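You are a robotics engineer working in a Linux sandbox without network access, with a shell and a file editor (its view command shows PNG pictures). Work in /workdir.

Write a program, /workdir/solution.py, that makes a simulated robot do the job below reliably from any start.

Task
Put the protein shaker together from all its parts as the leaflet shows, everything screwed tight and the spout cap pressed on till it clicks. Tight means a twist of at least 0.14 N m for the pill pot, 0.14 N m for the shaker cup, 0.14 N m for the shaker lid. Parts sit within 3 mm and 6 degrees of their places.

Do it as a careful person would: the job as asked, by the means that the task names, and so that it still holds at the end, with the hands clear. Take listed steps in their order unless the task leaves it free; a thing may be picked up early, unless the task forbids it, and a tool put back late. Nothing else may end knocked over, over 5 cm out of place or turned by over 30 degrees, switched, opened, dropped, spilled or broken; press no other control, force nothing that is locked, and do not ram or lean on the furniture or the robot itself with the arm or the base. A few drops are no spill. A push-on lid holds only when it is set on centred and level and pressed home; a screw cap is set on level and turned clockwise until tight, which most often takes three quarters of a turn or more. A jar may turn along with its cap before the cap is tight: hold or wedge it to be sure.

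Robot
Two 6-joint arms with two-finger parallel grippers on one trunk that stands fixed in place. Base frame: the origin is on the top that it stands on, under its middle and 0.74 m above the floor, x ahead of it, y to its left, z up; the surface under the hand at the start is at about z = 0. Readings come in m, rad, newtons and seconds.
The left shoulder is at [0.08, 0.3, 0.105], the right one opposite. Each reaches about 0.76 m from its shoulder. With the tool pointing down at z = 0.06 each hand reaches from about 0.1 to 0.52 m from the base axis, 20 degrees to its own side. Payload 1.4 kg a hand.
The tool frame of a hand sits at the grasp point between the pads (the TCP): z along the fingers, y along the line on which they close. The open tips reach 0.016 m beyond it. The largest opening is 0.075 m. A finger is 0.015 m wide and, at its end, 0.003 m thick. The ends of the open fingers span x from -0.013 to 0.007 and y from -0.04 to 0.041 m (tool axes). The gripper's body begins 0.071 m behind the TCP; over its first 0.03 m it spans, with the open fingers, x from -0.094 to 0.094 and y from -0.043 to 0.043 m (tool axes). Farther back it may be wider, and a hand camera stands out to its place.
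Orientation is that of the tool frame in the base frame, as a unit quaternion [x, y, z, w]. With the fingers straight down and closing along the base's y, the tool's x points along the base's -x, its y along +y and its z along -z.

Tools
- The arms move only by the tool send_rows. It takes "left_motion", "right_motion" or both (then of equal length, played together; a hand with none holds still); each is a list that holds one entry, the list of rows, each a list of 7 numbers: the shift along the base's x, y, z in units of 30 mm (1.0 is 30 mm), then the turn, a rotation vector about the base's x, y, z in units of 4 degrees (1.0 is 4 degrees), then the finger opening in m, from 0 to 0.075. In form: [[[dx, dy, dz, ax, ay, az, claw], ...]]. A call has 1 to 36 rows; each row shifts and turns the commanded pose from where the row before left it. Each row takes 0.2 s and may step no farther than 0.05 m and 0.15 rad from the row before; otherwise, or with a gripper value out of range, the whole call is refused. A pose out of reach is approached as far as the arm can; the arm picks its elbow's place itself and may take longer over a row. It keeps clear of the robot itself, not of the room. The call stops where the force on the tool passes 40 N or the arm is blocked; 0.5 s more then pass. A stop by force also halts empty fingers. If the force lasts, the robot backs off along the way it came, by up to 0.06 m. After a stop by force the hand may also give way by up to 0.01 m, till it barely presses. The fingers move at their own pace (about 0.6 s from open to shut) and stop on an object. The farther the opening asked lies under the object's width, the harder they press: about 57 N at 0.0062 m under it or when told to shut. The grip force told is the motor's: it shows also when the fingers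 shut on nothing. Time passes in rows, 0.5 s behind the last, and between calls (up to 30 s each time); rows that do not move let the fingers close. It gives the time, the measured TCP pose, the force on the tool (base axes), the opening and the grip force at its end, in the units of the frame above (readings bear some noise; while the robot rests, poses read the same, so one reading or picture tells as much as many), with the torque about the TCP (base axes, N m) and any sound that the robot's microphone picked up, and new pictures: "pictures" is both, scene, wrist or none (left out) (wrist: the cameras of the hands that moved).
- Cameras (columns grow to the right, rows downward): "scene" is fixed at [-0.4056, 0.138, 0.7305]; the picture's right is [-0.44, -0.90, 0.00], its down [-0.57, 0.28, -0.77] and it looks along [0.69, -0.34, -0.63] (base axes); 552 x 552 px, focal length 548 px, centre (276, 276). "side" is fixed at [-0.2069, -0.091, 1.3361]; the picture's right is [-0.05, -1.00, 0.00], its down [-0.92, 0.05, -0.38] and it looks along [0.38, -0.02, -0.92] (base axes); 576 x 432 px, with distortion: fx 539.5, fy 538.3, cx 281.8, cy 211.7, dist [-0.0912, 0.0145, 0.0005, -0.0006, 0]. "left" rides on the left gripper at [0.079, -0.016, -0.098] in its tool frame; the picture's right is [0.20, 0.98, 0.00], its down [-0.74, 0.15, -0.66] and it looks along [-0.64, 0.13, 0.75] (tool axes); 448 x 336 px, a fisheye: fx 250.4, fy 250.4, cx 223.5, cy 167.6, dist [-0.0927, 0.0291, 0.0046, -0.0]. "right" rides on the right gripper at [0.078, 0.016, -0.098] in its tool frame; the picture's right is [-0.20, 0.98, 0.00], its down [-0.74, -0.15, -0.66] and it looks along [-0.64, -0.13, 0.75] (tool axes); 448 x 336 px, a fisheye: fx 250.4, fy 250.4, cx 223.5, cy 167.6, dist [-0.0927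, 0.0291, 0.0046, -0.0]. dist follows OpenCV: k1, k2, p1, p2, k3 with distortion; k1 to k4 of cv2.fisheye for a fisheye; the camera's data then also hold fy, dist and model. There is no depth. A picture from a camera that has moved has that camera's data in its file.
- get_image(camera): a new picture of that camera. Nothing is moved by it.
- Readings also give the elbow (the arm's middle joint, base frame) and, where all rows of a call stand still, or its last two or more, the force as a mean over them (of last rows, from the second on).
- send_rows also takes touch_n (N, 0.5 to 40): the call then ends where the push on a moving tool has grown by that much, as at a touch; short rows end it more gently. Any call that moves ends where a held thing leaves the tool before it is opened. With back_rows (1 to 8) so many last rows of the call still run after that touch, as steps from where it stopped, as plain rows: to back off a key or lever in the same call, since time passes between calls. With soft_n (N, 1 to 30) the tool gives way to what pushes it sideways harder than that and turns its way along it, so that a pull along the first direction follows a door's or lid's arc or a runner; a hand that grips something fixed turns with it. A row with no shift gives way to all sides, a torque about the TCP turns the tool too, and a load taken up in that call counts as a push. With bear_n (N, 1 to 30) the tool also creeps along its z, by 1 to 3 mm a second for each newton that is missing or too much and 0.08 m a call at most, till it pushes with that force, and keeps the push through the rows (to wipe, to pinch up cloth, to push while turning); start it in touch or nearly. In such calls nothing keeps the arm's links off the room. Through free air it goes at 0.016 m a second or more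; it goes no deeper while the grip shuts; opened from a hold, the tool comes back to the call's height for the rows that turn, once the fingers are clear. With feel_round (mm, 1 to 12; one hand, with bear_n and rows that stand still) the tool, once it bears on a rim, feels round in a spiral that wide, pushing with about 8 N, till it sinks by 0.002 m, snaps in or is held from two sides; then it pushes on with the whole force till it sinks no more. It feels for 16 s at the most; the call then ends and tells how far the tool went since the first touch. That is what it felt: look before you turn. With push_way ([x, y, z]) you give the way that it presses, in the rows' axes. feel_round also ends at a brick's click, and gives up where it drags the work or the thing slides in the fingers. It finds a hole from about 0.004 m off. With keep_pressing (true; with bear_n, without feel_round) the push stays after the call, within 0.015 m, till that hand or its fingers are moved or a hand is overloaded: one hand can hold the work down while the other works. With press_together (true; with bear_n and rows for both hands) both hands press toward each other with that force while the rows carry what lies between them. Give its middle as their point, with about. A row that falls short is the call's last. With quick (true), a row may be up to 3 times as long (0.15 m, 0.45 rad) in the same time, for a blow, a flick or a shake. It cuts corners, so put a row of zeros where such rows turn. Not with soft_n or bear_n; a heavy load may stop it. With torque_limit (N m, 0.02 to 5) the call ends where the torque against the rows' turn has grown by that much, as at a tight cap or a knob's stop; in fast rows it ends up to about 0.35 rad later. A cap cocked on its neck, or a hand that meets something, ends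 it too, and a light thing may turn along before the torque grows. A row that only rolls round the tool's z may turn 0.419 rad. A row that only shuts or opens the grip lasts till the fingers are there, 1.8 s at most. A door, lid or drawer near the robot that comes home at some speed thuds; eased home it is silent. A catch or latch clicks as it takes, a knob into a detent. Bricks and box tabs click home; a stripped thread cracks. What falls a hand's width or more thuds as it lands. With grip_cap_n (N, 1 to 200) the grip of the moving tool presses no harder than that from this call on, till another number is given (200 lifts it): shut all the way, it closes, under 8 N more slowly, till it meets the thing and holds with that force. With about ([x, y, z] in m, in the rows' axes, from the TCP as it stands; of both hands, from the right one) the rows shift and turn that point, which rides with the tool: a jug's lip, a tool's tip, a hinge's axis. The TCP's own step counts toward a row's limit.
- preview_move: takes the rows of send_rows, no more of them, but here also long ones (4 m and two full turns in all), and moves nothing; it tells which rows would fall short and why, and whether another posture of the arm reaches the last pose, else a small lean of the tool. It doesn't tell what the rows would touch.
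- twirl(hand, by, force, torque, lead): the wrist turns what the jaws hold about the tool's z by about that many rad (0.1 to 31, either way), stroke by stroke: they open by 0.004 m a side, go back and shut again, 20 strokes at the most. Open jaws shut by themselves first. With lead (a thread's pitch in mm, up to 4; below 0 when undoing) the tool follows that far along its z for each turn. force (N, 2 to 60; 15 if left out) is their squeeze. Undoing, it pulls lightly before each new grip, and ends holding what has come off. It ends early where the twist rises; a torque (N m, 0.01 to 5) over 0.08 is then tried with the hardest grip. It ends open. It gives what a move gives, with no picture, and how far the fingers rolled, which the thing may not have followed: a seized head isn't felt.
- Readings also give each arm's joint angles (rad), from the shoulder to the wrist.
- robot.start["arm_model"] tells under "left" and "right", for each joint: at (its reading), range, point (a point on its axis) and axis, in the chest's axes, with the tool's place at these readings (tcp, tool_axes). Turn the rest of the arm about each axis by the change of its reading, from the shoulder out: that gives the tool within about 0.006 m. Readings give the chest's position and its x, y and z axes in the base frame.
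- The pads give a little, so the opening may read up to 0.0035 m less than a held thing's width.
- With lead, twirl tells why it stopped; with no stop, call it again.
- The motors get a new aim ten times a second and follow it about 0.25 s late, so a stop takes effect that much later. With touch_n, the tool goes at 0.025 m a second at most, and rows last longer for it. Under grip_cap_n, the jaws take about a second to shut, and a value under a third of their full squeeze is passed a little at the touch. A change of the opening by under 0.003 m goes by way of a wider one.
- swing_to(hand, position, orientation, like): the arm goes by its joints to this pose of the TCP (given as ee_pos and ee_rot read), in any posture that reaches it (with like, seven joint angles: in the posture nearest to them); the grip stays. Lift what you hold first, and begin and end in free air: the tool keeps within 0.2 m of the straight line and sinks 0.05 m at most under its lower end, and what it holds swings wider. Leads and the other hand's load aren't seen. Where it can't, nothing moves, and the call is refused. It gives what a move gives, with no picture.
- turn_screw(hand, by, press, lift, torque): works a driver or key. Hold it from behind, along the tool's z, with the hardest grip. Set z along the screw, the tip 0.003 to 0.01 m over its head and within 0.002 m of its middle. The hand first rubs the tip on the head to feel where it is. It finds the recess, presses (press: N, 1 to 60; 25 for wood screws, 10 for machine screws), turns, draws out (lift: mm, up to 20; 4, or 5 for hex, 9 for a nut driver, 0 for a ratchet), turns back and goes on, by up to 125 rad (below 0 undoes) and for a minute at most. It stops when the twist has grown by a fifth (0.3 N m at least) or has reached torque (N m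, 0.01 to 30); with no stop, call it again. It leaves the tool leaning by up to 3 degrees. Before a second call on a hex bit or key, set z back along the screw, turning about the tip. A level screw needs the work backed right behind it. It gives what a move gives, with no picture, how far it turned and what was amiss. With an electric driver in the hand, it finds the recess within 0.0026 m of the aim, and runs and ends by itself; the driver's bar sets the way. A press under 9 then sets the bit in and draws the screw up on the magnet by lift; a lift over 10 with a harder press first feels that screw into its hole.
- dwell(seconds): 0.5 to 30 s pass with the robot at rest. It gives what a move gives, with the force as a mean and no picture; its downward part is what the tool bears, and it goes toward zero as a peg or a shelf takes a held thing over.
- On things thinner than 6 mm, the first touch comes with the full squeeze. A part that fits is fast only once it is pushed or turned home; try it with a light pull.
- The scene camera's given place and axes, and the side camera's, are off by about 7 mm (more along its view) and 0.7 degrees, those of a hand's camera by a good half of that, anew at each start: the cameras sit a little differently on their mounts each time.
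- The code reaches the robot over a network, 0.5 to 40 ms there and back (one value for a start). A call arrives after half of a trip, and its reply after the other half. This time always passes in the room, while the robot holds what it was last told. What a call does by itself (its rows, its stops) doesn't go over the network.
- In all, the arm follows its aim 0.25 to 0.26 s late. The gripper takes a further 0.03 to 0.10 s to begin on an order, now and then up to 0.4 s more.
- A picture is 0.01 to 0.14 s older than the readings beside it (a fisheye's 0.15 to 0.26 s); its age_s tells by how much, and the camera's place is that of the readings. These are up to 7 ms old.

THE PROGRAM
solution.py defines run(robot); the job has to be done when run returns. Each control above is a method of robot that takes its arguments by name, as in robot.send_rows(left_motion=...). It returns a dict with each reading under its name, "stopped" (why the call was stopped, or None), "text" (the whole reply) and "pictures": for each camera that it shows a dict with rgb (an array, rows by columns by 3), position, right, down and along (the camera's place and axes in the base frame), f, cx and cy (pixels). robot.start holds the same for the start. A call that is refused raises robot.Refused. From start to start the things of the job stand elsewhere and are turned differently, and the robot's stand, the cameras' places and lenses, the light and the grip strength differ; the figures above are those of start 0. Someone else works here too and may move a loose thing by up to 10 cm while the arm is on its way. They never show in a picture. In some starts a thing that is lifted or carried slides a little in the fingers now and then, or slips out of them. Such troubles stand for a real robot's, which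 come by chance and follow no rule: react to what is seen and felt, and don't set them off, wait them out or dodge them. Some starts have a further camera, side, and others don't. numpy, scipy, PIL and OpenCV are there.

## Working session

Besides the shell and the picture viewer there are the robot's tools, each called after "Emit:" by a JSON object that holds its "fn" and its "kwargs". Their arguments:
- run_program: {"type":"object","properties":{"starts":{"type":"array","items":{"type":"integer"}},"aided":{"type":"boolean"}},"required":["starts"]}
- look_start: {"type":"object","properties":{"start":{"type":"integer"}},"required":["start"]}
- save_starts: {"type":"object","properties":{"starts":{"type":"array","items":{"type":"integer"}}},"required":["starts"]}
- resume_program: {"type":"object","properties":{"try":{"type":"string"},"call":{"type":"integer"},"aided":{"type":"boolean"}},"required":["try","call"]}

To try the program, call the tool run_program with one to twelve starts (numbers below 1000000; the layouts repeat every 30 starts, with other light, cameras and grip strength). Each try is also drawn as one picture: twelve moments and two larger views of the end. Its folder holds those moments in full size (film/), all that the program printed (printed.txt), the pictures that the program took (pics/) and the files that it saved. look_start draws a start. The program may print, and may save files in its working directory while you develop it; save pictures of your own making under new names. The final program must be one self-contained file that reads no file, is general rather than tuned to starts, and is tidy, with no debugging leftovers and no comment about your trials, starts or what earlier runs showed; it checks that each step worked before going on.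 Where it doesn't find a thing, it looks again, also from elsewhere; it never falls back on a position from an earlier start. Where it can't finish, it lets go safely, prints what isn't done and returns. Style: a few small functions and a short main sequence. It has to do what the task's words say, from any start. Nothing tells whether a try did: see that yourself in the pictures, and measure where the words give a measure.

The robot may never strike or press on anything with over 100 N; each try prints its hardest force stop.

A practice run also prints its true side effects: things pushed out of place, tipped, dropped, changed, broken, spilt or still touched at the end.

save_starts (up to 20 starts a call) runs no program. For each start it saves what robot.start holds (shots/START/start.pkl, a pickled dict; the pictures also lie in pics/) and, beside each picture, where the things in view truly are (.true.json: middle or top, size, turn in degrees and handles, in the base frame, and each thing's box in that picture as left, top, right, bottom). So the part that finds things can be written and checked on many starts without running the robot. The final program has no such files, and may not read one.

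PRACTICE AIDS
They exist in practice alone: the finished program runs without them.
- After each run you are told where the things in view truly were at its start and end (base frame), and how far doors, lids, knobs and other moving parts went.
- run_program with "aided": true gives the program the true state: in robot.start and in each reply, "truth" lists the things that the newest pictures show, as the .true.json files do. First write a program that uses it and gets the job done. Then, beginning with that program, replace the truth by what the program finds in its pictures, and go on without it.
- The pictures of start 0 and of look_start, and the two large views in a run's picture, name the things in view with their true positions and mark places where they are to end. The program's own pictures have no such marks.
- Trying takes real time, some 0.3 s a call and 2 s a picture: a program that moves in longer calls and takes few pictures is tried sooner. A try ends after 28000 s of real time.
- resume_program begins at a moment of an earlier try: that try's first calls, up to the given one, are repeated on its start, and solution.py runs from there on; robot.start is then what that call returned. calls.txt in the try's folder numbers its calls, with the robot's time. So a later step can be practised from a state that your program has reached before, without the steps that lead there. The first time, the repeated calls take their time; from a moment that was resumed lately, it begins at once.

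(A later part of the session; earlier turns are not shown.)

Emit:
{"fn": "run_program", "kwargs": {"starts": [9,17,21,4], "aided": true}}

```text
start 9: the program ran to its end; ended at 43 s after 15 calls; force stops 0; side effects: none; picture: runs/016_start9/film.png
truly, at the start (base frame, m): powder pot middle [0.268, 0.112, 0.025], turned -103.0 degrees; powder scoop middle [0.545, 0.167, 0.022], turned -17.0 degrees; pill divider middle [0.48, -0.154, 0.012], turned -50.0 degrees; carry loop middle [0.435, -0.001, 0.004], turned -98.0 degrees; mixing grid middle [0.332, -0.217, 0.01], turned 4.0 degrees; pill pot middle [0.379, 0.106, 0.019], turned -136.0 degrees; shaker cup middle [0.549, 0.009, 0.081], turned -78.0 degrees; shaker lid middle [0.241, 0.022, 0.016], turned -15.0 degrees; spout cap middle [0.4, -0.109, 0.01], turned -163.0 degrees; leaflet middle [0.353, 0.336, 0.133], turned -2.0 degrees
truly, at the end (base frame, m): powder pot middle [0.268, 0.112, 0.025], turned -103.0 degrees; powder scoop middle [0.545, 0.167, 0.022], turned -17.0 degrees; pill divider middle [0.48, -0.154, 0.012], turned -50.0 degrees; carry loop middle [0.435, -0.001, 0.004], turned -98.0 degrees; mixing grid middle [0.332, -0.217, 0.01], turned 4.0 degrees; pill pot middle [0.379, 0.106, 0.019], turned -136.0 degrees; shaker cup middle [0.549, 0.009, 0.081], turned -78.0 degrees; shaker lid middle [0.241, 0.022, 0.016], turned -15.0 degrees; spout cap middle [0.4, -0.109, 0.01], turned -163.0 degrees; leaflet middle [0.353, 0.336, 0.133], turned -2.0 degrees
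   #3 TEXT taken
   #4 TEXT taken
   #15 TEXT the left forearm leant on something, up to 37 N / hardest press of base, trunk or arm so far: 35 N / stops so far: 1 / stopped in row 15 (left hand): the arm was blocked (forearm on something outside); the commanded pose is now the measured one
                ~~~~~~^^^^^^^^^^^^^^^^^
  File "solution.py", line 878, in search
    close = [view for arm in bench.arms for view in look_round(bench, arm, points, count + attempt, been[arm])]
                                                    ~~~~~~~~~~^^^^^^^^^^^^^^^^^^^^^^^^^^^^^^^^^^^^^^^^^^^^^^^^
  File "solution.py", line 860, in look_round
    arm.follow(route(bench, arm, q[k]), rest=2)
    ~~~~~~~~~~^^^^^^^^^^^^^^^^^^^^^^^^^^^^^^^^^
  File "solution.py", line 603, in follow
    self.send(chain(path, self.plinth)[-1], **options)
    ~~~~~~~~~^^^^^^^^^^^^^^^^^^^^^^^^^^^^^^^^^^^^^^^^^
  File "solution.py", line 587, in send
    raise Trouble(f"the {self.name} arm stopped: {self.reply['stopped'] or 'out of reach'}")
<run_path>.Trouble: the left arm stopped: stopped in row 15 (left hand): the arm was blocked (forearm on something outside); the commanded pose is now the measured one

calls 16 cpu 8

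start 17: the program ran to its end; ended at 83 s after 32 calls; force stops 0; side effects: none; picture: runs/016_start17/film.png
truly, at the start (base frame, m): powder pot middle [0.256, 0.309, 0.025], turned 6.0 degrees; powder scoop middle [0.206, 0.152, 0.022], turned 54.0 degrees; pill divider middle [0.467, 0.242, 0.012], turned 100.0 degrees; carry loop middle [0.148, 0.015, 0.004], turned 165.0 degrees; mixing grid middle [0.433, 0.314, 0.01], turned 85.0 degrees; pill pot middle [0.293, 0.515, 0.019], turned 97.0 degrees; shaker cup middle [0.391, 0.178, 0.081], turned 142.0 degrees; shaker lid middle [0.295, 0.13, 0.016], turned -35.0 degrees; spout cap middle [0.345, 0.003, 0.01], turned 88.0 degrees; pink day pod middle [0.408, -0.295, 0.014], turned -87.0 degrees; blue day pod middle [0.408, -0.225, 0.014], turned -84.0 degrees; purple day pod middle [0.326, -0.295, 0.014], turned -92.0 degrees; orange day pod middle [0.49, -0.26, 0.014], turned -95.0 degrees; green day pod middle [0.326, -0.225, 0.014], turned -93.0 degrees; yellow day pod middle [0.244, -0.295, 0.014], turned -88.0 degrees; red day pod middle [0.244, -0.225, 0.014], turned -86.0 degrees
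truly, at the end (base frame, m): powder pot middle [0.256, 0.309, 0.025], turned 6.0 degrees; powder scoop middle [0.206, 0.152, 0.022], turned 54.0 degrees; pill divider middle [0.467, 0.242, 0.012], turned 100.0 degrees; carry loop middle [0.148, 0.015, 0.004], turned 165.0 degrees; mixing grid middle [0.433, 0.314, 0.01], turned 85.0 degrees; pill pot middle [0.293, 0.515, 0.019], turned 97.0 degrees; shaker cup middle [0.391, 0.178, 0.081], turned 142.0 degrees; shaker lid middle [0.295, 0.13, 0.016], turned -35.0 degrees; spout cap middle [0.345, 0.003, 0.01], turned 88.0 degrees; yellow day pod middle [0.244, -0.295, 0.014], turned -88.0 degrees; red day pod middle [0.244, -0.225, 0.014], turned -86.0 degrees; purple day pod middle [0.326, -0.295, 0.014], turned -92.0 degrees; pill caddy middle [0.288, -0.5, 0.009], turned -90.0 degrees; green day pod middle [0.326, -0.225, 0.014], turned -93.0 degrees; pink day pod middle [0.408, -0.295, 0.014], turned -87.0 degrees; caddy handle middle [0.414, -0.5, 0.032], turned -90.0 degrees
   #3 TEXT taken
   #4 TEXT taken
mean [-1.9  5. ] {'spout cap': 1, 'carry loop': 1, 'lid': 0, 'pill pot': 2, 'shaker': 1, 'cup': 1, 'scoop': 1, 'mixing grid': 1, 'divider': 1}
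yaw [-2, 0, 10] rest [array([196.5, 354.4, 241.3]), array([ 205. , -350.9,  239.1])]
leaflet [-2.   3.2] -1.0
calls 33 cpu 20

start 21: the program ran to its end; ended at 86 s after 32 calls; force stops 0; side effects: none; picture: runs/016_start21/film.png
truly, at the start (base frame, m): powder pot middle [0.287, -0.088, 0.025], turned -91.0 degrees; powder scoop middle [0.466, -0.277, 0.022], turned 61.0 degrees; pill divider middle [0.436, -0.041, 0.012], turned -66.0 degrees; carry loop middle [0.144, -0.422, 0.004], turned -17.0 degrees; mixing grid middle [0.096, -0.129, 0.01], turned 138.0 degrees; pill pot middle [0.429, -0.153, 0.019], turned 88.0 degrees; shaker cup middle [0.291, -0.505, 0.081], turned 47.0 degrees; shaker lid middle [0.289, -0.302, 0.016], turned 155.0 degrees; spout cap middle [0.38, -0.492, 0.01], turned 81.0 degrees; red day pod middle [0.244, -0.625, 0.014], turned -86.0 degrees; yellow day pod middle [0.244, -0.695, 0.014], turned -88.0 degrees; green day pod middle [0.326, -0.625, 0.014], turned -93.0 degrees; purple day pod middle [0.326, -0.695, 0.014], turned -92.0 degrees; blue day pod middle [0.408, -0.625, 0.014], turned -84.0 degrees; pink day pod middle [0.408, -0.695, 0.014], turned -87.0 degrees; orange day pod middle [0.49, -0.66, 0.014], turned -95.0 degrees
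truly, at the end (base frame, m): powder pot middle [0.287, -0.088, 0.025], turned -91.0 degrees; powder scoop middle [0.466, -0.277, 0.022], turned 61.0 degrees; pill divider middle [0.436, -0.041, 0.012], turned -66.0 degrees; carry loop middle [0.144, -0.422, 0.004], turned -17.0 degrees; mixing grid middle [0.096, -0.129, 0.01], turned 138.0 degrees; pill pot middle [0.429, -0.153, 0.019], turned 88.0 degrees; shaker cup middle [0.291, -0.505, 0.081], turned 47.0 degrees; shaker lid middle [0.289, -0.302, 0.016], turned 155.0 degrees; spout cap middle [0.38, -0.492, 0.01], turned 81.0 degrees; red day pod middle [0.244, -0.625, 0.014], turned -86.0 degrees; green day pod middle [0.326, -0.625, 0.014], turned -93.0 degrees; blue day pod middle [0.408, -0.625, 0.014], turned -84.0 degrees; yellow day pod middle [0.244, -0.695, 0.014], turned -88.0 degrees; purple day pod middle [0.326, -0.695, 0.014], turned -92.0 degrees
   #3 TEXT taken
   #4 TEXT taken
mean [0.9 1. ] {'lid': 1, 'spout cap': 2, 'cup': 3, 'pill pot': 2, 'carry loop': 2, 'shaker': 1, 'scoop': 4, 'mixing grid': 1, 'divider': 2}
yaw [-44, 0, 119] rest [array([244.9, 299.8, 239.3]), array([ 207.6, -353.4,  238.9])]
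leaflet [8.5 0. ] -0.0
calls 33 cpu 20

start 4: the program ran to its end; ended at 88 s after 32 calls; force stops 0; side effects: none; picture: runs/016_start4/film.png
truly, at the start (base frame, m): powder pot middle [0.359, -0.123, 0.025], turned -166.0 degrees; powder scoop middle [0.441, -0.208, 0.022], turned 38.0 degrees; pill divider middle [0.087, -0.089, 0.012], turned 60.0 degrees; carry loop middle [0.513, -0.154, 0.004], turned -172.0 degrees; mixing grid middle [0.276, -0.175, 0.01], turned -145.0 degrees; pill pot middle [0.292, -0.041, 0.019], turned 173.0 degrees; shaker cup middle [0.252, -0.427, 0.081], turned -76.0 degrees; shaker lid middle [0.405, -0.288, 0.016], turned -116.0 degrees; spout cap middle [0.185, -0.096, 0.01], turned 129.0 degrees; red day pod middle [0.544, -0.482, 0.014], turned -41.0 degrees; green day pod middle [0.602, -0.424, 0.014], turned -48.0 degrees; blue day pod middle [0.66, -0.366, 0.014], turned -39.0 degrees; leaflet middle [0.522, 0.083, 0.133], turned -45.0 degrees; yellow day pod middle [0.593, -0.531, 0.014], turned -43.0 degrees; purple day pod middle [0.651, -0.473, 0.014], turned -47.0 degrees; pink day pod middle [0.709, -0.415, 0.014], turned -42.0 degrees
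truly, at the end (base frame, m): powder pot middle [0.359, -0.123, 0.025], turned -166.0 degrees; powder scoop middle [0.441, -0.208, 0.022], turned 38.0 degrees; pill divider middle [0.087, -0.089, 0.012], turned 60.0 degrees; carry loop middle [0.513, -0.154, 0.004], turned -172.0 degrees; mixing grid middle [0.276, -0.175, 0.01], turned -145.0 degrees; pill pot middle [0.292, -0.041, 0.019], turned 173.0 degrees; shaker cup middle [0.252, -0.427, 0.081], turned -76.0 degrees; shaker lid middle [0.405, -0.288, 0.016], turned -116.0 degrees; spout cap middle [0.185, -0.096, 0.01], turned 129.0 degrees; red day pod middle [0.544, -0.482, 0.014], turned -41.0 degrees
   #3 TEXT taken
   #4 TEXT taken
mean [-1.  -2.6] {'spout cap': 2, 'shaker': 1, 'carry loop': 2, 'pill pot': 2, 'scoop': 2, 'cup': 2, 'lid': 1, 'divider': 3, 'mixing grid': 1}
yaw [-2, 0, 0] rest [array([181.9, 399.2, 239.7]), array([ 198.2, -353.2,  241.3])]
leaflet [-2.1  3.9] 1.0
calls 33 cpu 21
```

```bash
cd /workdir && ls && wc -l src/*.py
```

```text
__pycache__
bear.py
bear2.py
bear3.py
build.sh
bundle.py
cal.pkl
cal.py
cal2.py
col.py
det.py
det2.py
dims.py
ed.py
ekf.py
fake.py
fingers.py
models.py
off.pkl
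old
ov.py
pics
replay.py
room.py
runs
shots
solution.py
src
start0
stiff.py
t.py
tools.py
v
  170 src/1_geometry.py
   54 src/2_parts.py
  168 src/3_vision.py
  120 src/4_finding.py
  136 src/5_arm.py
  254 src/6_bench.py
   33 src/aided.py
   34 src/dev.py
  245 src/old_task.py
   11 src/x.py
   12 src/y.py
    7 src/z.py
 1244 total
```

```bash
cd /workdir && cat src/1_geometry.py src/2_parts.py src/3_vision.py
```

```text
"""Puts a protein shaker together with two arms. Lengths are in m and poses are 4 x 4 matrices."""
from collections import namedtuple

import cv2
import numpy as np
from numpy.linalg import inv, norm
from scipy.sparse.csgraph import dijkstra
from scipy.spatial.distance import cdist
from scipy.spatial.transform import Rotation

X, Y, Z = range(3)
MM, DEG = 0.001, np.pi / 180


class Trouble(Exception):
    """A step did not go as it should."""


# ---------------------------------------------------------------- geometry

def turn(axis, angle):
    T = np.zeros(np.shape(angle) + (4, 4)) + np.eye(4)
    i, j = (axis + 1) % 3, (axis + 2) % 3
    T[..., i, i] = T[..., j, j] = np.cos(angle)
    T[..., j, i], T[..., i, j] = np.sin(angle), -np.sin(angle)
    return T


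def shift(x=0.0, y=0.0, z=0.0):
    T = np.zeros(np.broadcast(x, y, z).shape + (4, 4)) + np.eye(4)
    T[..., X, 3], T[..., Y, 3], T[..., Z, 3] = x, y, z
    return T


def frame(position, axes):
    T = shift(*position)
    T[:3, :3] = axes
    return T


def nudge(twist, pivot):
    """The motion that turns about a pivot by twist[3:] and shifts by twist[:3]."""
    return frame(pivot + twist[:3], Rotation.from_rotvec(twist[3:]).as_matrix()) @ shift(*-pivot)


def difference(A, B):
    """The shift and the rotation vector that lead from pose A to pose B."""
    return np.r_[B[:3, 3] - A[:3, 3], Rotation.from_matrix(B[:3, :3] @ A[:3, :3].T).as_rotvec()]


def apply(T, points):
    return points @ np.swapaxes(T[..., :3, :3], -1, -2) + (T[..., None, :3, 3] if T.ndim > 2 else T[:3, 3])


def heading(T):
    """Where the x axis of a pose points, seen from above."""
    return np.arctan2(-T[..., X, Y], T[..., Y, Y])


def upright(T):
    return shift(*T[:3, 3]) @ turn(Z, heading(T))


def grid(*axes):
    return np.stack(np.meshgrid(*axes, indexing='ij'), -1).reshape(-1, len(axes))


class Shape:
    """A solid of upright tubes (r in, r out, z0, z1, x) and boxes (pose, low corner, high corner)."""

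    def __init__(self, tubes=(), boxes=()):
        self.tubes, self.boxes = np.reshape(tubes, (-1, 5)), list(boxes)
        rims = [(side, radii[side], round(z, 9), x) for *radii, z0, z1, x in self.tubes
                for side in (0, 1) for z in (z0, z1)]
        self.rims = [rim[1:] for rim in rims if rim[1] and rims.count(rim) == 1]

    def hides(self, points, eye, gap):
        """Whether the solid, shrunk by the gap, lies between each point and the eye."""
        d = np.where(np.abs(eye - points) < 1e-9, 1e-9, eye - points)
        hit = np.zeros(len(points), bool)
        for r0, r1, z0, z1, x in self.tubes:
            ends = (np.array([[z0 + gap], [z1 - gap]]) - points[:, Z]) / d[:, Z]
            t0, t1 = np.maximum(ends.min(0), 0), np.minimum(ends.max(0), 1)
            a = points[:, :2] - [x, 0]
            nearest = np.clip(-(a * d[:, :2]).sum(1) / (d[:, :2]**2).sum(1), t0, t1)
            first, last, least = (norm(a + t[:, None] * d[:, :2], axis=1) for t in (t0, t1, nearest))
            hit |= (t0 < t1) & (least < r1 - gap) & (np.maximum(first, last) > r0 + gap * (r0 > 0))
        for T, low, high in self.boxes:
            ends = (np.array([[low + gap], [high - gap]]) - apply(inv(T), points)) / (d @ T[:3, :3] + 1e-12)
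            hit |= np.maximum(ends.min(0).max(1), 0) < np.minimum(ends.max(0).min(1), 1)
        return hit

    def lines(self, eye, step):
        """Points and tangents along all rims, corners and outlines, as seen from the eye."""
        found = []
        for r, z, x in self.rims:
            a = np.linspace(0, 2 * np.pi, int(2 * np.pi * r / step) + 4, endpoint=False)
            found.append((np.c_[x + r * np.cos(a), r * np.sin(a), z + 0 * a], np.c_[-np.sin(a), np.cos(a), 0 * a]))
        for _, r1, z0, z1, x in self.tubes:
            far = np.hypot(eye[X] - x, eye[Y])
            for side in (-1, 1) if far > r1 else ():
                a = np.arctan2(eye[Y], eye[X] - x) + side * np.arccos(r1 / far)
                found.append(line(*(np.array([x + r1 * np.cos(a), r1 * np.sin(a), z]) for z in (z0, z1)), step))
        for T, low, high in self.boxes:
            for axis, u, v in np.ndindex(3, 2, 2):
                ends = [np.where(np.roll([end, u, v], axis), high, low) for end in (0, 1)]
                found.append(line(*apply(T, np.array(ends)), step))
        return map(np.vstack, zip(*found))


def line(a, b, step):
    """Points and tangents along a straight edge."""
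    n = int(norm(b - a) / step) + 1
    return a + np.outer((np.arange(n) + 0.5) / n, b - a), np.tile((b - a) / norm(b - a), (n, 1))


def solid(tubes, fins=()):
    """A shape from sizes in mm: tubes (r in, r out, z0, z1[, x]) and fins (degrees, r0, r1, half width, z0, z1)."""
    return Shape([np.array((tube + (0,))[:5]) * MM for tube in tubes],
                 [(turn(Z, a * DEG), np.array([r0, -w, z0]) * MM, np.array([r1, w, z1]) * MM)
                  for a, r0, r1, w, z0, z1 in fins])


# ---------------------------------------------------------------- kinematics

AXES = (Z, Y, Y, Y, X, Z)
LINKS = shift(np.array([0.02, 0, -0.06, 0, 0, 0.044]), 0, np.array([0, 0.264, 0.245, 0.0738, 0, 0.1668]))
LOWEST = np.array([-2.5, -1.0, 0.3, -1.536, -1.536, -2.059])
HIGHEST = np.array([2.5, 2.059, 3.054, 1.536, 1.536, 2.059])
LEVERS = np.array([1, 1, 1, 0.6, 0.6, 0.5])
OPEN = 0.075

# The outline of a finger in the tool frame, y counted from its inner face.
FINGER = np.array([(7.3, 21.2, -44.9), (7.4, 7.4, -12), (7.2, 5.9, -3.2), (7.2, 2.8, 14.7), (7.3, 0.4, 17.3),
                   (-6.1, -0.3, 13.4), (-44.9, 1.9, -30)]) * MM

# Balls (x, y, z, radius) that cover a finger, the rest of the right hand, and the links by their joints' frames.
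FINGER_BALLS = np.array([(1, 2, 9, 7), (-4, 3, -5, 11), (-22, 4, -24, 13), (-1, 10, -30, 12), (-44, 5, -47, 15),
                         (-8, 12, -55, 16), (-68, 5, -66, 13)]) * MM
HAND_BALLS = np.array([(x, y, -83, 14) for x in (-83, -5) for y in (-32, 0, 32)]
                      + [(-44, 0, -105, 36), (-44, 0, -140, 34), (79, 16, -98, 20), (92, 18, -114, 20),
                         (45, 10, -122, 20), (5, 0, -125, 24)]) * MM
LINK_BALLS = {1: np.array([(0, 0, z, 42) for z in (80, 140, 200, 264)]) * MM,
              2: np.array([(-60, 0, z, 36) for z in (40, 92, 143, 194, 245)]) * MM,
              3: np.array([(0, 0, 74, 36), (-50, 0, 66, 40)]) * MM}


def chain(q, base):
    """The frames of the six joints and, last, of the tool."""
    frames, T = [], base
    for k, axis in enumerate(AXES):
        frames.append(T @ turn(axis, q[..., k]))
        T = frames[-1] @ LINKS[k]
    return frames + [T]


def angles(T, base):
    """The joint angles that put the tool at a pose; NaN where it is too far."""
    wrist = inv(base) @ T @ inv(LINKS[5])
    yaw = np.arctan2(wrist[..., Y, 3], wrist[..., X, 3])
    M = inv(LINKS[0]) @ turn(Z, -yaw) @ wrist
    pitch = (np.arctan2(M[..., X, Z], M[..., Z, Z]) + 1) % (2 * np.pi) - 1
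    r, z = M[..., X, 3] - LINKS[3, Z, 3] * np.sin(pitch), M[..., Z, 3] - LINKS[3, Z, 3] * np.cos(pitch)
    upper, fore, crank = LINKS[1, Z, 3], norm(LINKS[2, :3, 3]), np.arctan2(-LINKS[2, X, 3], LINKS[2, Z, 3])
    cos = (r**2 + z**2 - upper**2 - fore**2) / (2 * upper * fore)
    bend = np.arccos(np.where(np.abs(cos) < 1, cos, np.nan))
    lift = np.arctan2(r, z) - np.arctan2(fore * np.sin(bend), upper + fore * cos)
    return np.stack([yaw, lift, bend + crank, pitch - lift - bend - crank,
                     -np.arcsin(M[..., Y, Z]), np.arctan2(M[..., Y, X], M[..., Y, Y])], -1)


# ---------------------------------------------------------------- the parts, in the leaflet's order

ROUND = np.arange(-180, 180, 15)


class Part:
    """A part standing upright. Sizes are given in mm and angles in degrees.

    seat: height of its foot in the finished shaker. grip: x, height and width of where it is held.
    sides: the headings that the hand may have against it. tilts: how far the hand may lean."""

    def __init__(self, name, colour, shape, seat, grip, sides=ROUND, tilts=(0, 15, 30)):
        self.name, self.colour, self.shape, self.seat, self.tilts = name, colour, shape, seat * MM, np.array(tilts) * DEG
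        (self.grip_x, self.grip_z, self.width), self.sides = np.array(grip) * MM, np.array(sides) * DEG
        self.radius = max([shape.tubes[0, 1]] + [high[X] for _, _, high in shape.boxes])
        self.reach = max(self.radius, (shape.tubes[:, 1] + shape.tubes[:, 4]).max())
        self.round = not shape.boxes and not shape.tubes[:, 4].any()
        self.height = max([shape.tubes[:, 3].max()] + [high[Z] for _, _, high in shape.boxes])


POWDER_POT = Part('powder pot', 'black', solid([(23.1, 28.8, 0, 39.2), (23.1, 24.3, 39.2, 48.7), (0, 23.1, 0, 2.7)]),
                  0, (0, 34, 58))
SCOOP = Part('scoop', 'blue', solid([(15.7, 17.9, 0, 20.3), (0, 15.7, 0, 1.2)], [(0, 15.3, 17.3, 5.9, 20.3, 41.7)]),
             4, (16, 50, 12), sides=(0, 180), tilts=(0, 15))
PILL_POT = Part('pill pot', 'orange', solid([(22.9, 29, 0, 27.9), (22.9, 24.4, 27.9, 37.4), (0, 22.9, 0, 11.8)]),
                40, (0, 22, 58), tilts=(0, 15))
DIVIDER = Part('divider', 'white', solid([(0, 6, 0, 23.7)], [(a, 6, 21.8, 1.2, 0, 12.9) for a in (0, 120, 240)]),
               51.5, (0, 32.5, 12), tilts=(0, 15))
CUP = Part('cup', 'teal', solid([(23.2, 28.8, 0, 144.2), (23.2, 24.6, 144.2, 162), (20.3, 23.2, 150.6, 153.6)]),
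           68, (0, 128, 58), tilts=(20, 30, 40))
LOOP = Part('carry loop', 'red', solid([(25.8, 29.6, 0, 7), (10.6, 14.6, 0, 7, 41.4)]),
            212, (0, 19.5, 59), sides=(-30, -15, 0, 15, 30, 150, 165, 180, 195, 210), tilts=(22, 30, 40))
GRID = Part('mixing grid', 'yellow', solid([(19.1, 22.2, 0, 4.3), (0, 5.7, 0, 19)]),
            221.4, (0, 25.5, 11.5), tilts=(25, 32, 40))
LID = Part('lid', 'black', solid([(8.8, 28.9, 0, 13.8), (8.8, 10.5, 13.8, 31.5)]), 220, (0, 35, 22), tilts=(28, 34, 40))
CAP = Part('spout cap', 'orange', solid([(0, 14.9, 0, 18.9)]), 234, (0, 24, 30), tilts=(28, 34, 40))
PARTS = [POWDER_POT, SCOOP, PILL_POT, DIVIDER, CUP, LOOP, GRID, LID, CAP]
SCREWED = (PILL_POT, CUP, LID)


def stack(parts):
    """The first parts put together, as one part that is held by the last of its vessels."""
    vessels = [part for part in parts if part in (POWDER_POT,) + SCREWED]
    shape = Shape(np.vstack([part.shape.tubes + [0, 0, part.seat, part.seat, 0] for part in vessels]))
    top = vessels[-1]
    grip = np.array([0, top.seat + top.grip_z, top.width]) / MM
    return Part('shaker', top.colour, shape, 0, grip, tilts=top.tilts / DEG)


def grasps(x, z, sides, tilt):
    """Poses of the tool on an upright thing, with the lowest bit of the pads on its middle."""
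    return shift(x) @ turn(Z, sides) @ shift(0.002 - 0.012 * np.sin(tilt), 0, z) @ turn(Y, np.pi - tilt)


# ---------------------------------------------------------------- fitting shapes to pictures

Sighting = namedtuple('Sighting', 'pose score height doubt')
TABLE = -0.17 - 0.1j  # the table's green, as the logarithms of red and blue over green


def camera_pose(picture):
    u, _, vt = np.linalg.svd(np.array([picture['right'], picture['down'], picture['along']]).T)
    return frame(picture['position'], u @ vt)


def ramp(value, zero, one):
    return np.clip((value - zero) / (one - zero), 0, 1)


def colour_maps(image):
    """For each colour, how much each pixel looks like it, from 0 to 1."""
    light = np.log(image + 4)
    chroma = light[..., 0] - light[..., 1] + 0.04 + 1j * (light[..., 2] - light[..., 1])
    table = (np.abs(chroma - TABLE) < 0.12) & (chroma.real < -0.08) & (light[..., 1] > 3.7)
    if table.mean() > 0.03:
        chroma += TABLE - np.median(chroma.real[table]) - 1j * np.median(chroma.imag[table])
    strength = np.abs(chroma)

    def hue(angle, within):
        return ramp(np.abs(np.angle(chroma * np.exp(-1j * angle * DEG))) / DEG, within + 8, within)

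    maps = {name: hue(angle, within) * ramp(strength, least, least + 0.12) for name, angle, within, least in
            (('red', -5, 15, 0.2), ('orange', -48, 16, 0.25), ('yellow', -80, 12, 0.2), ('teal', 180, 14, 0.25),
             ('blue', 130, 28, 0.2))}
    maps['green'] = hue(-150, 25) * ramp(strength, 0.05, 0.1) * ramp(strength, 0.5, 0.4)
    shade = light.max(-1) - np.average(light[..., 1], weights=maps['green'] * ramp(light[..., 1], 3.5, 4.2) + 1e-3)
    grey = ramp(strength, 0.25, 0.15) * (1 - maps['green'])
    maps['black'] = np.maximum(grey * ramp(shade, 0.4, 0.1), ramp(shade, -0.5, -0.9) * ramp(strength, 0.5, 0.35))
    maps['white'] = grey * ramp(shade, -0.3, 0.2)
    maps['paper'] = grey * ramp(shade, 0.15, 0.45)
    maps['green'] *= ramp(shade, -1.1, -0.8)
    return {name: values.astype(np.float32) for name, values in maps.items()}


class View:
    """One picture with its lens and its camera's pose."""

    def __init__(self, picture, pose=None):
        self.pose = camera_pose(picture) if pose is None else pose
        self.f = np.array([picture['f'], picture.get('fy', picture['f'])])
        self.centre = np.array([picture['cx'], picture['cy']], float)
        self.k, self.fisheye = np.array(picture.get('dist', np.zeros(5))), picture.get('model') == 'fisheye'
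        self.image = cv2.GaussianBlur(picture['rgb'].astype(np.float32), (0, 0), 0.6)
        self.gx, self.gy = (cv2.Sobel(self.image, cv2.CV_32F, 1 - k, k, scale=1 / 8) for k in (0, 1))
        self.noise = float(np.median(norm(self.gx, axis=2))) + 0.3
        self.colours = colour_maps(self.image)
        self.free, self.arm = np.pad(np.ones(np.subtract(self.image.shape[:2], 4), np.float32), 2), None
        if self.fisheye:
            rows, columns = np.indices(self.free.shape)
            self.free[np.hypot(columns - self.centre[0], rows - self.centre[1]) > 0.96 * self.f[0]] = 0

    @property
    def eye(self):
        return self.pose[:3, 3]

    def project(self, points):
        v, k = (points - self.eye) @ self.pose[:3, :3], self.k
        r = np.hypot(v[..., X], v[..., Y]) + 1e-12
        t = np.arctan2(r, v[..., Z]) if self.fisheye else r / np.maximum(v[..., Z], 1e-3)
        s = t**2 if self.fisheye else np.minimum(t**2, 1)
        bent = t * (1 + s * (k[0] + s * (k[1] + s * k[2] * self.fisheye)))
        return v[..., :2] * (bent / r)[..., None] * self.f + self.centre

    def at(self, image, uv):
        where = np.asarray(uv, np.float32).reshape(len(uv), -1, 2)
        values = [cv2.remap(image, where[k:k + 30000], None, cv2.INTER_LINEAR) for k in range(0, len(uv), 30000)]
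        return np.concatenate(values).reshape(uv.shape[:-1] + image.shape[2:])

    def normals(self, points, tangents):
        t = self.project(points + 1e-4 * tangents) - self.project(points)
        return t[..., ::-1] * [-1, 1] / (norm(t, axis=-1, keepdims=True) + 1e-12)

    def edge(self, uv, n):
        """How strong the picture's edge is across the normals n."""
        gx, gy = self.at(self.gx, uv), self.at(self.gy, uv)
        across = norm(gx * n[..., :1] + gy * n[..., 1:], axis=-1)
        return np.maximum(across - norm(gy * n[..., :1] - gx * n[..., 1:], axis=-1), 0)

    def support(self, points, normals, shifts):
        """How well the picture's edges bear out an outline, for each of many shifts of it."""
        some = slice(None, None, len(points) // 70 + 1)
        e = self.edge(self.project(points[some] + shifts[:, None]), normals[some])
        return (e / (e + 6 * self.noise)).mean(1)

    def match(self, points, normals, reach):
        """Pixels along each normal to the best edge within reach, and that edge's weight."""
        s = np.arange(-reach - 0.5, reach + 0.6, 0.5)
        e = self.edge(self.project(points)[:, None] + s[:, None] * normals[:, None], normals[:, None])
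        inner = e[:, 1:-1]
        worth = ((inner >= e[:, :-2]) & (inner > e[:, 2:])) * inner**2 / (inner**2 + (4 * self.noise)**2)
        i, k = np.arange(len(e)), np.argmax(worth * np.exp(-(s[1:-1] / reach)**2), 1)
        a, b, c = e[i, k], e[i, k + 1], e[i, k + 2]
        return s[k + 1] + np.clip(0.25 * (a - c) / (a - 2 * b + c - 1e-9), -0.25, 0.25), worth[i, k]


def unhidden(view, points, others):
    """Which points are in the picture and not behind other shapes."""
    shown = view.at(view.free, view.project(points)) > 0.5
    for other, where in others:
        shown &= ~other.hides(apply(inv(where), points), apply(inv(where), view.eye), -0.3 * MM)
    return shown


def outline(view, shape, pose, others=()):
    """The edges of a shape that neither itself nor other shapes hide: points, and their normals in the picture."""
    eye = apply(inv(pose), view.eye)
    points, tangents = shape.lines(eye, 3 * norm(eye) / view.f[0])
    shown = ~shape.hides(points, eye, 0.3 * MM)
    points = apply(pose, points)
    shown &= unhidden(view, points, others)
    return points[shown], view.normals(points[shown], tangents[shown] @ pose[:3, :3].T)


def refine(view, edges, pose, pivot, leeway):
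    """Moves a pose till the edges that belong to it lie on the picture's.

    Gives the pose, the share of the edges that were found, and the covariance of its twist about the pivot."""
    prior, moved = np.diag(np.array(leeway)**-2.0), np.zeros(6)
    for reach in (3, 3, 2, 2, 1.5, 1.5):
        points, normals = edges(pose)
        if len(points) < 12:
            return pose, 0.0, inv(prior)
        off, found = view.match(points, normals, reach)
        uv, middle = view.project(points), apply(pose, pivot)
        J = np.stack([((view.project(points + 1e-5 * e) - uv) * normals).sum(1) / 1e-5 for e in np.eye(3)], 1)
        J, step = np.c_[J, np.cross(points - middle, J)], np.zeros(6)
        for _ in range(3):
            weight = found / (1 + (3 * (off - J @ step) / reach)**2)
            doubt = inv(J.T @ (J * weight[:, None]) + prior)
            step = doubt @ (J.T @ (weight * off) - prior @ moved)
        pose, moved = nudge(step, middle) @ pose, moved + step
    return pose, weight.mean(), doubt


def fit(view, shape, pose, spread, others=(), lean=0.05):
    """Finds a shape within about spread of a pose."""
    points, normals = outline(view, shape, pose, others)
    if len(points) < 12:
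        return Sighting(pose, 0.0, 0.0, None)
    ray = points.mean(0) - view.eye
    axes = np.linalg.svd(ray[None])[2]
    across = np.linspace(-spread, spread, 2 * min(int(0.7 * spread * view.f[0] / norm(ray)) + 1, 18) + 1)
    shifts = grid(np.linspace(-spread, spread, 5), across, across) @ axes
    best = shifts[np.argmax(view.support(points, normals, shifts) * (1 - 0.05 * norm(shifts, axis=1) / spread))]
    height = apply(inv(pose), points)[:, Z].mean()
    pose, score, doubt = refine(view, lambda T: outline(view, shape, T, others), shift(*best) @ pose,
                                np.array([0, 0, height]), [spread] * 3 + [lean, lean, 0.3])
    return Sighting(pose, score, height, doubt[:5, :5])


def find_mount(picture, tool, opening):
    """The pose of a hand's camera in the tool frame, set right by where it sees its own fingers."""
    view = View(picture, inv(tool) @ camera_pose(picture))
    fingers = [(FINGER + [0, opening / 2, 0]) * [1, side, 1] for side in (-1, 1)]
    points, tangents = map(np.vstack, zip(*(line(a, b, MM) for f in fingers for a, b in zip(f, f[1:]))))
    shifts = grid(*[np.arange(-13, 14) * MM] * 3)
    start = shift(*shifts[np.argmax(view.support(points, view.normals(points, tangents), shifts))])
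    pose, score, _ = refine(view, lambda T: (apply(T, points), view.normals(apply(T, points), tangents)), start,
                            np.zeros(3), [0.004] * 3 + [0.003] * 3)
    return inv(pose) @ view.pose, score
```

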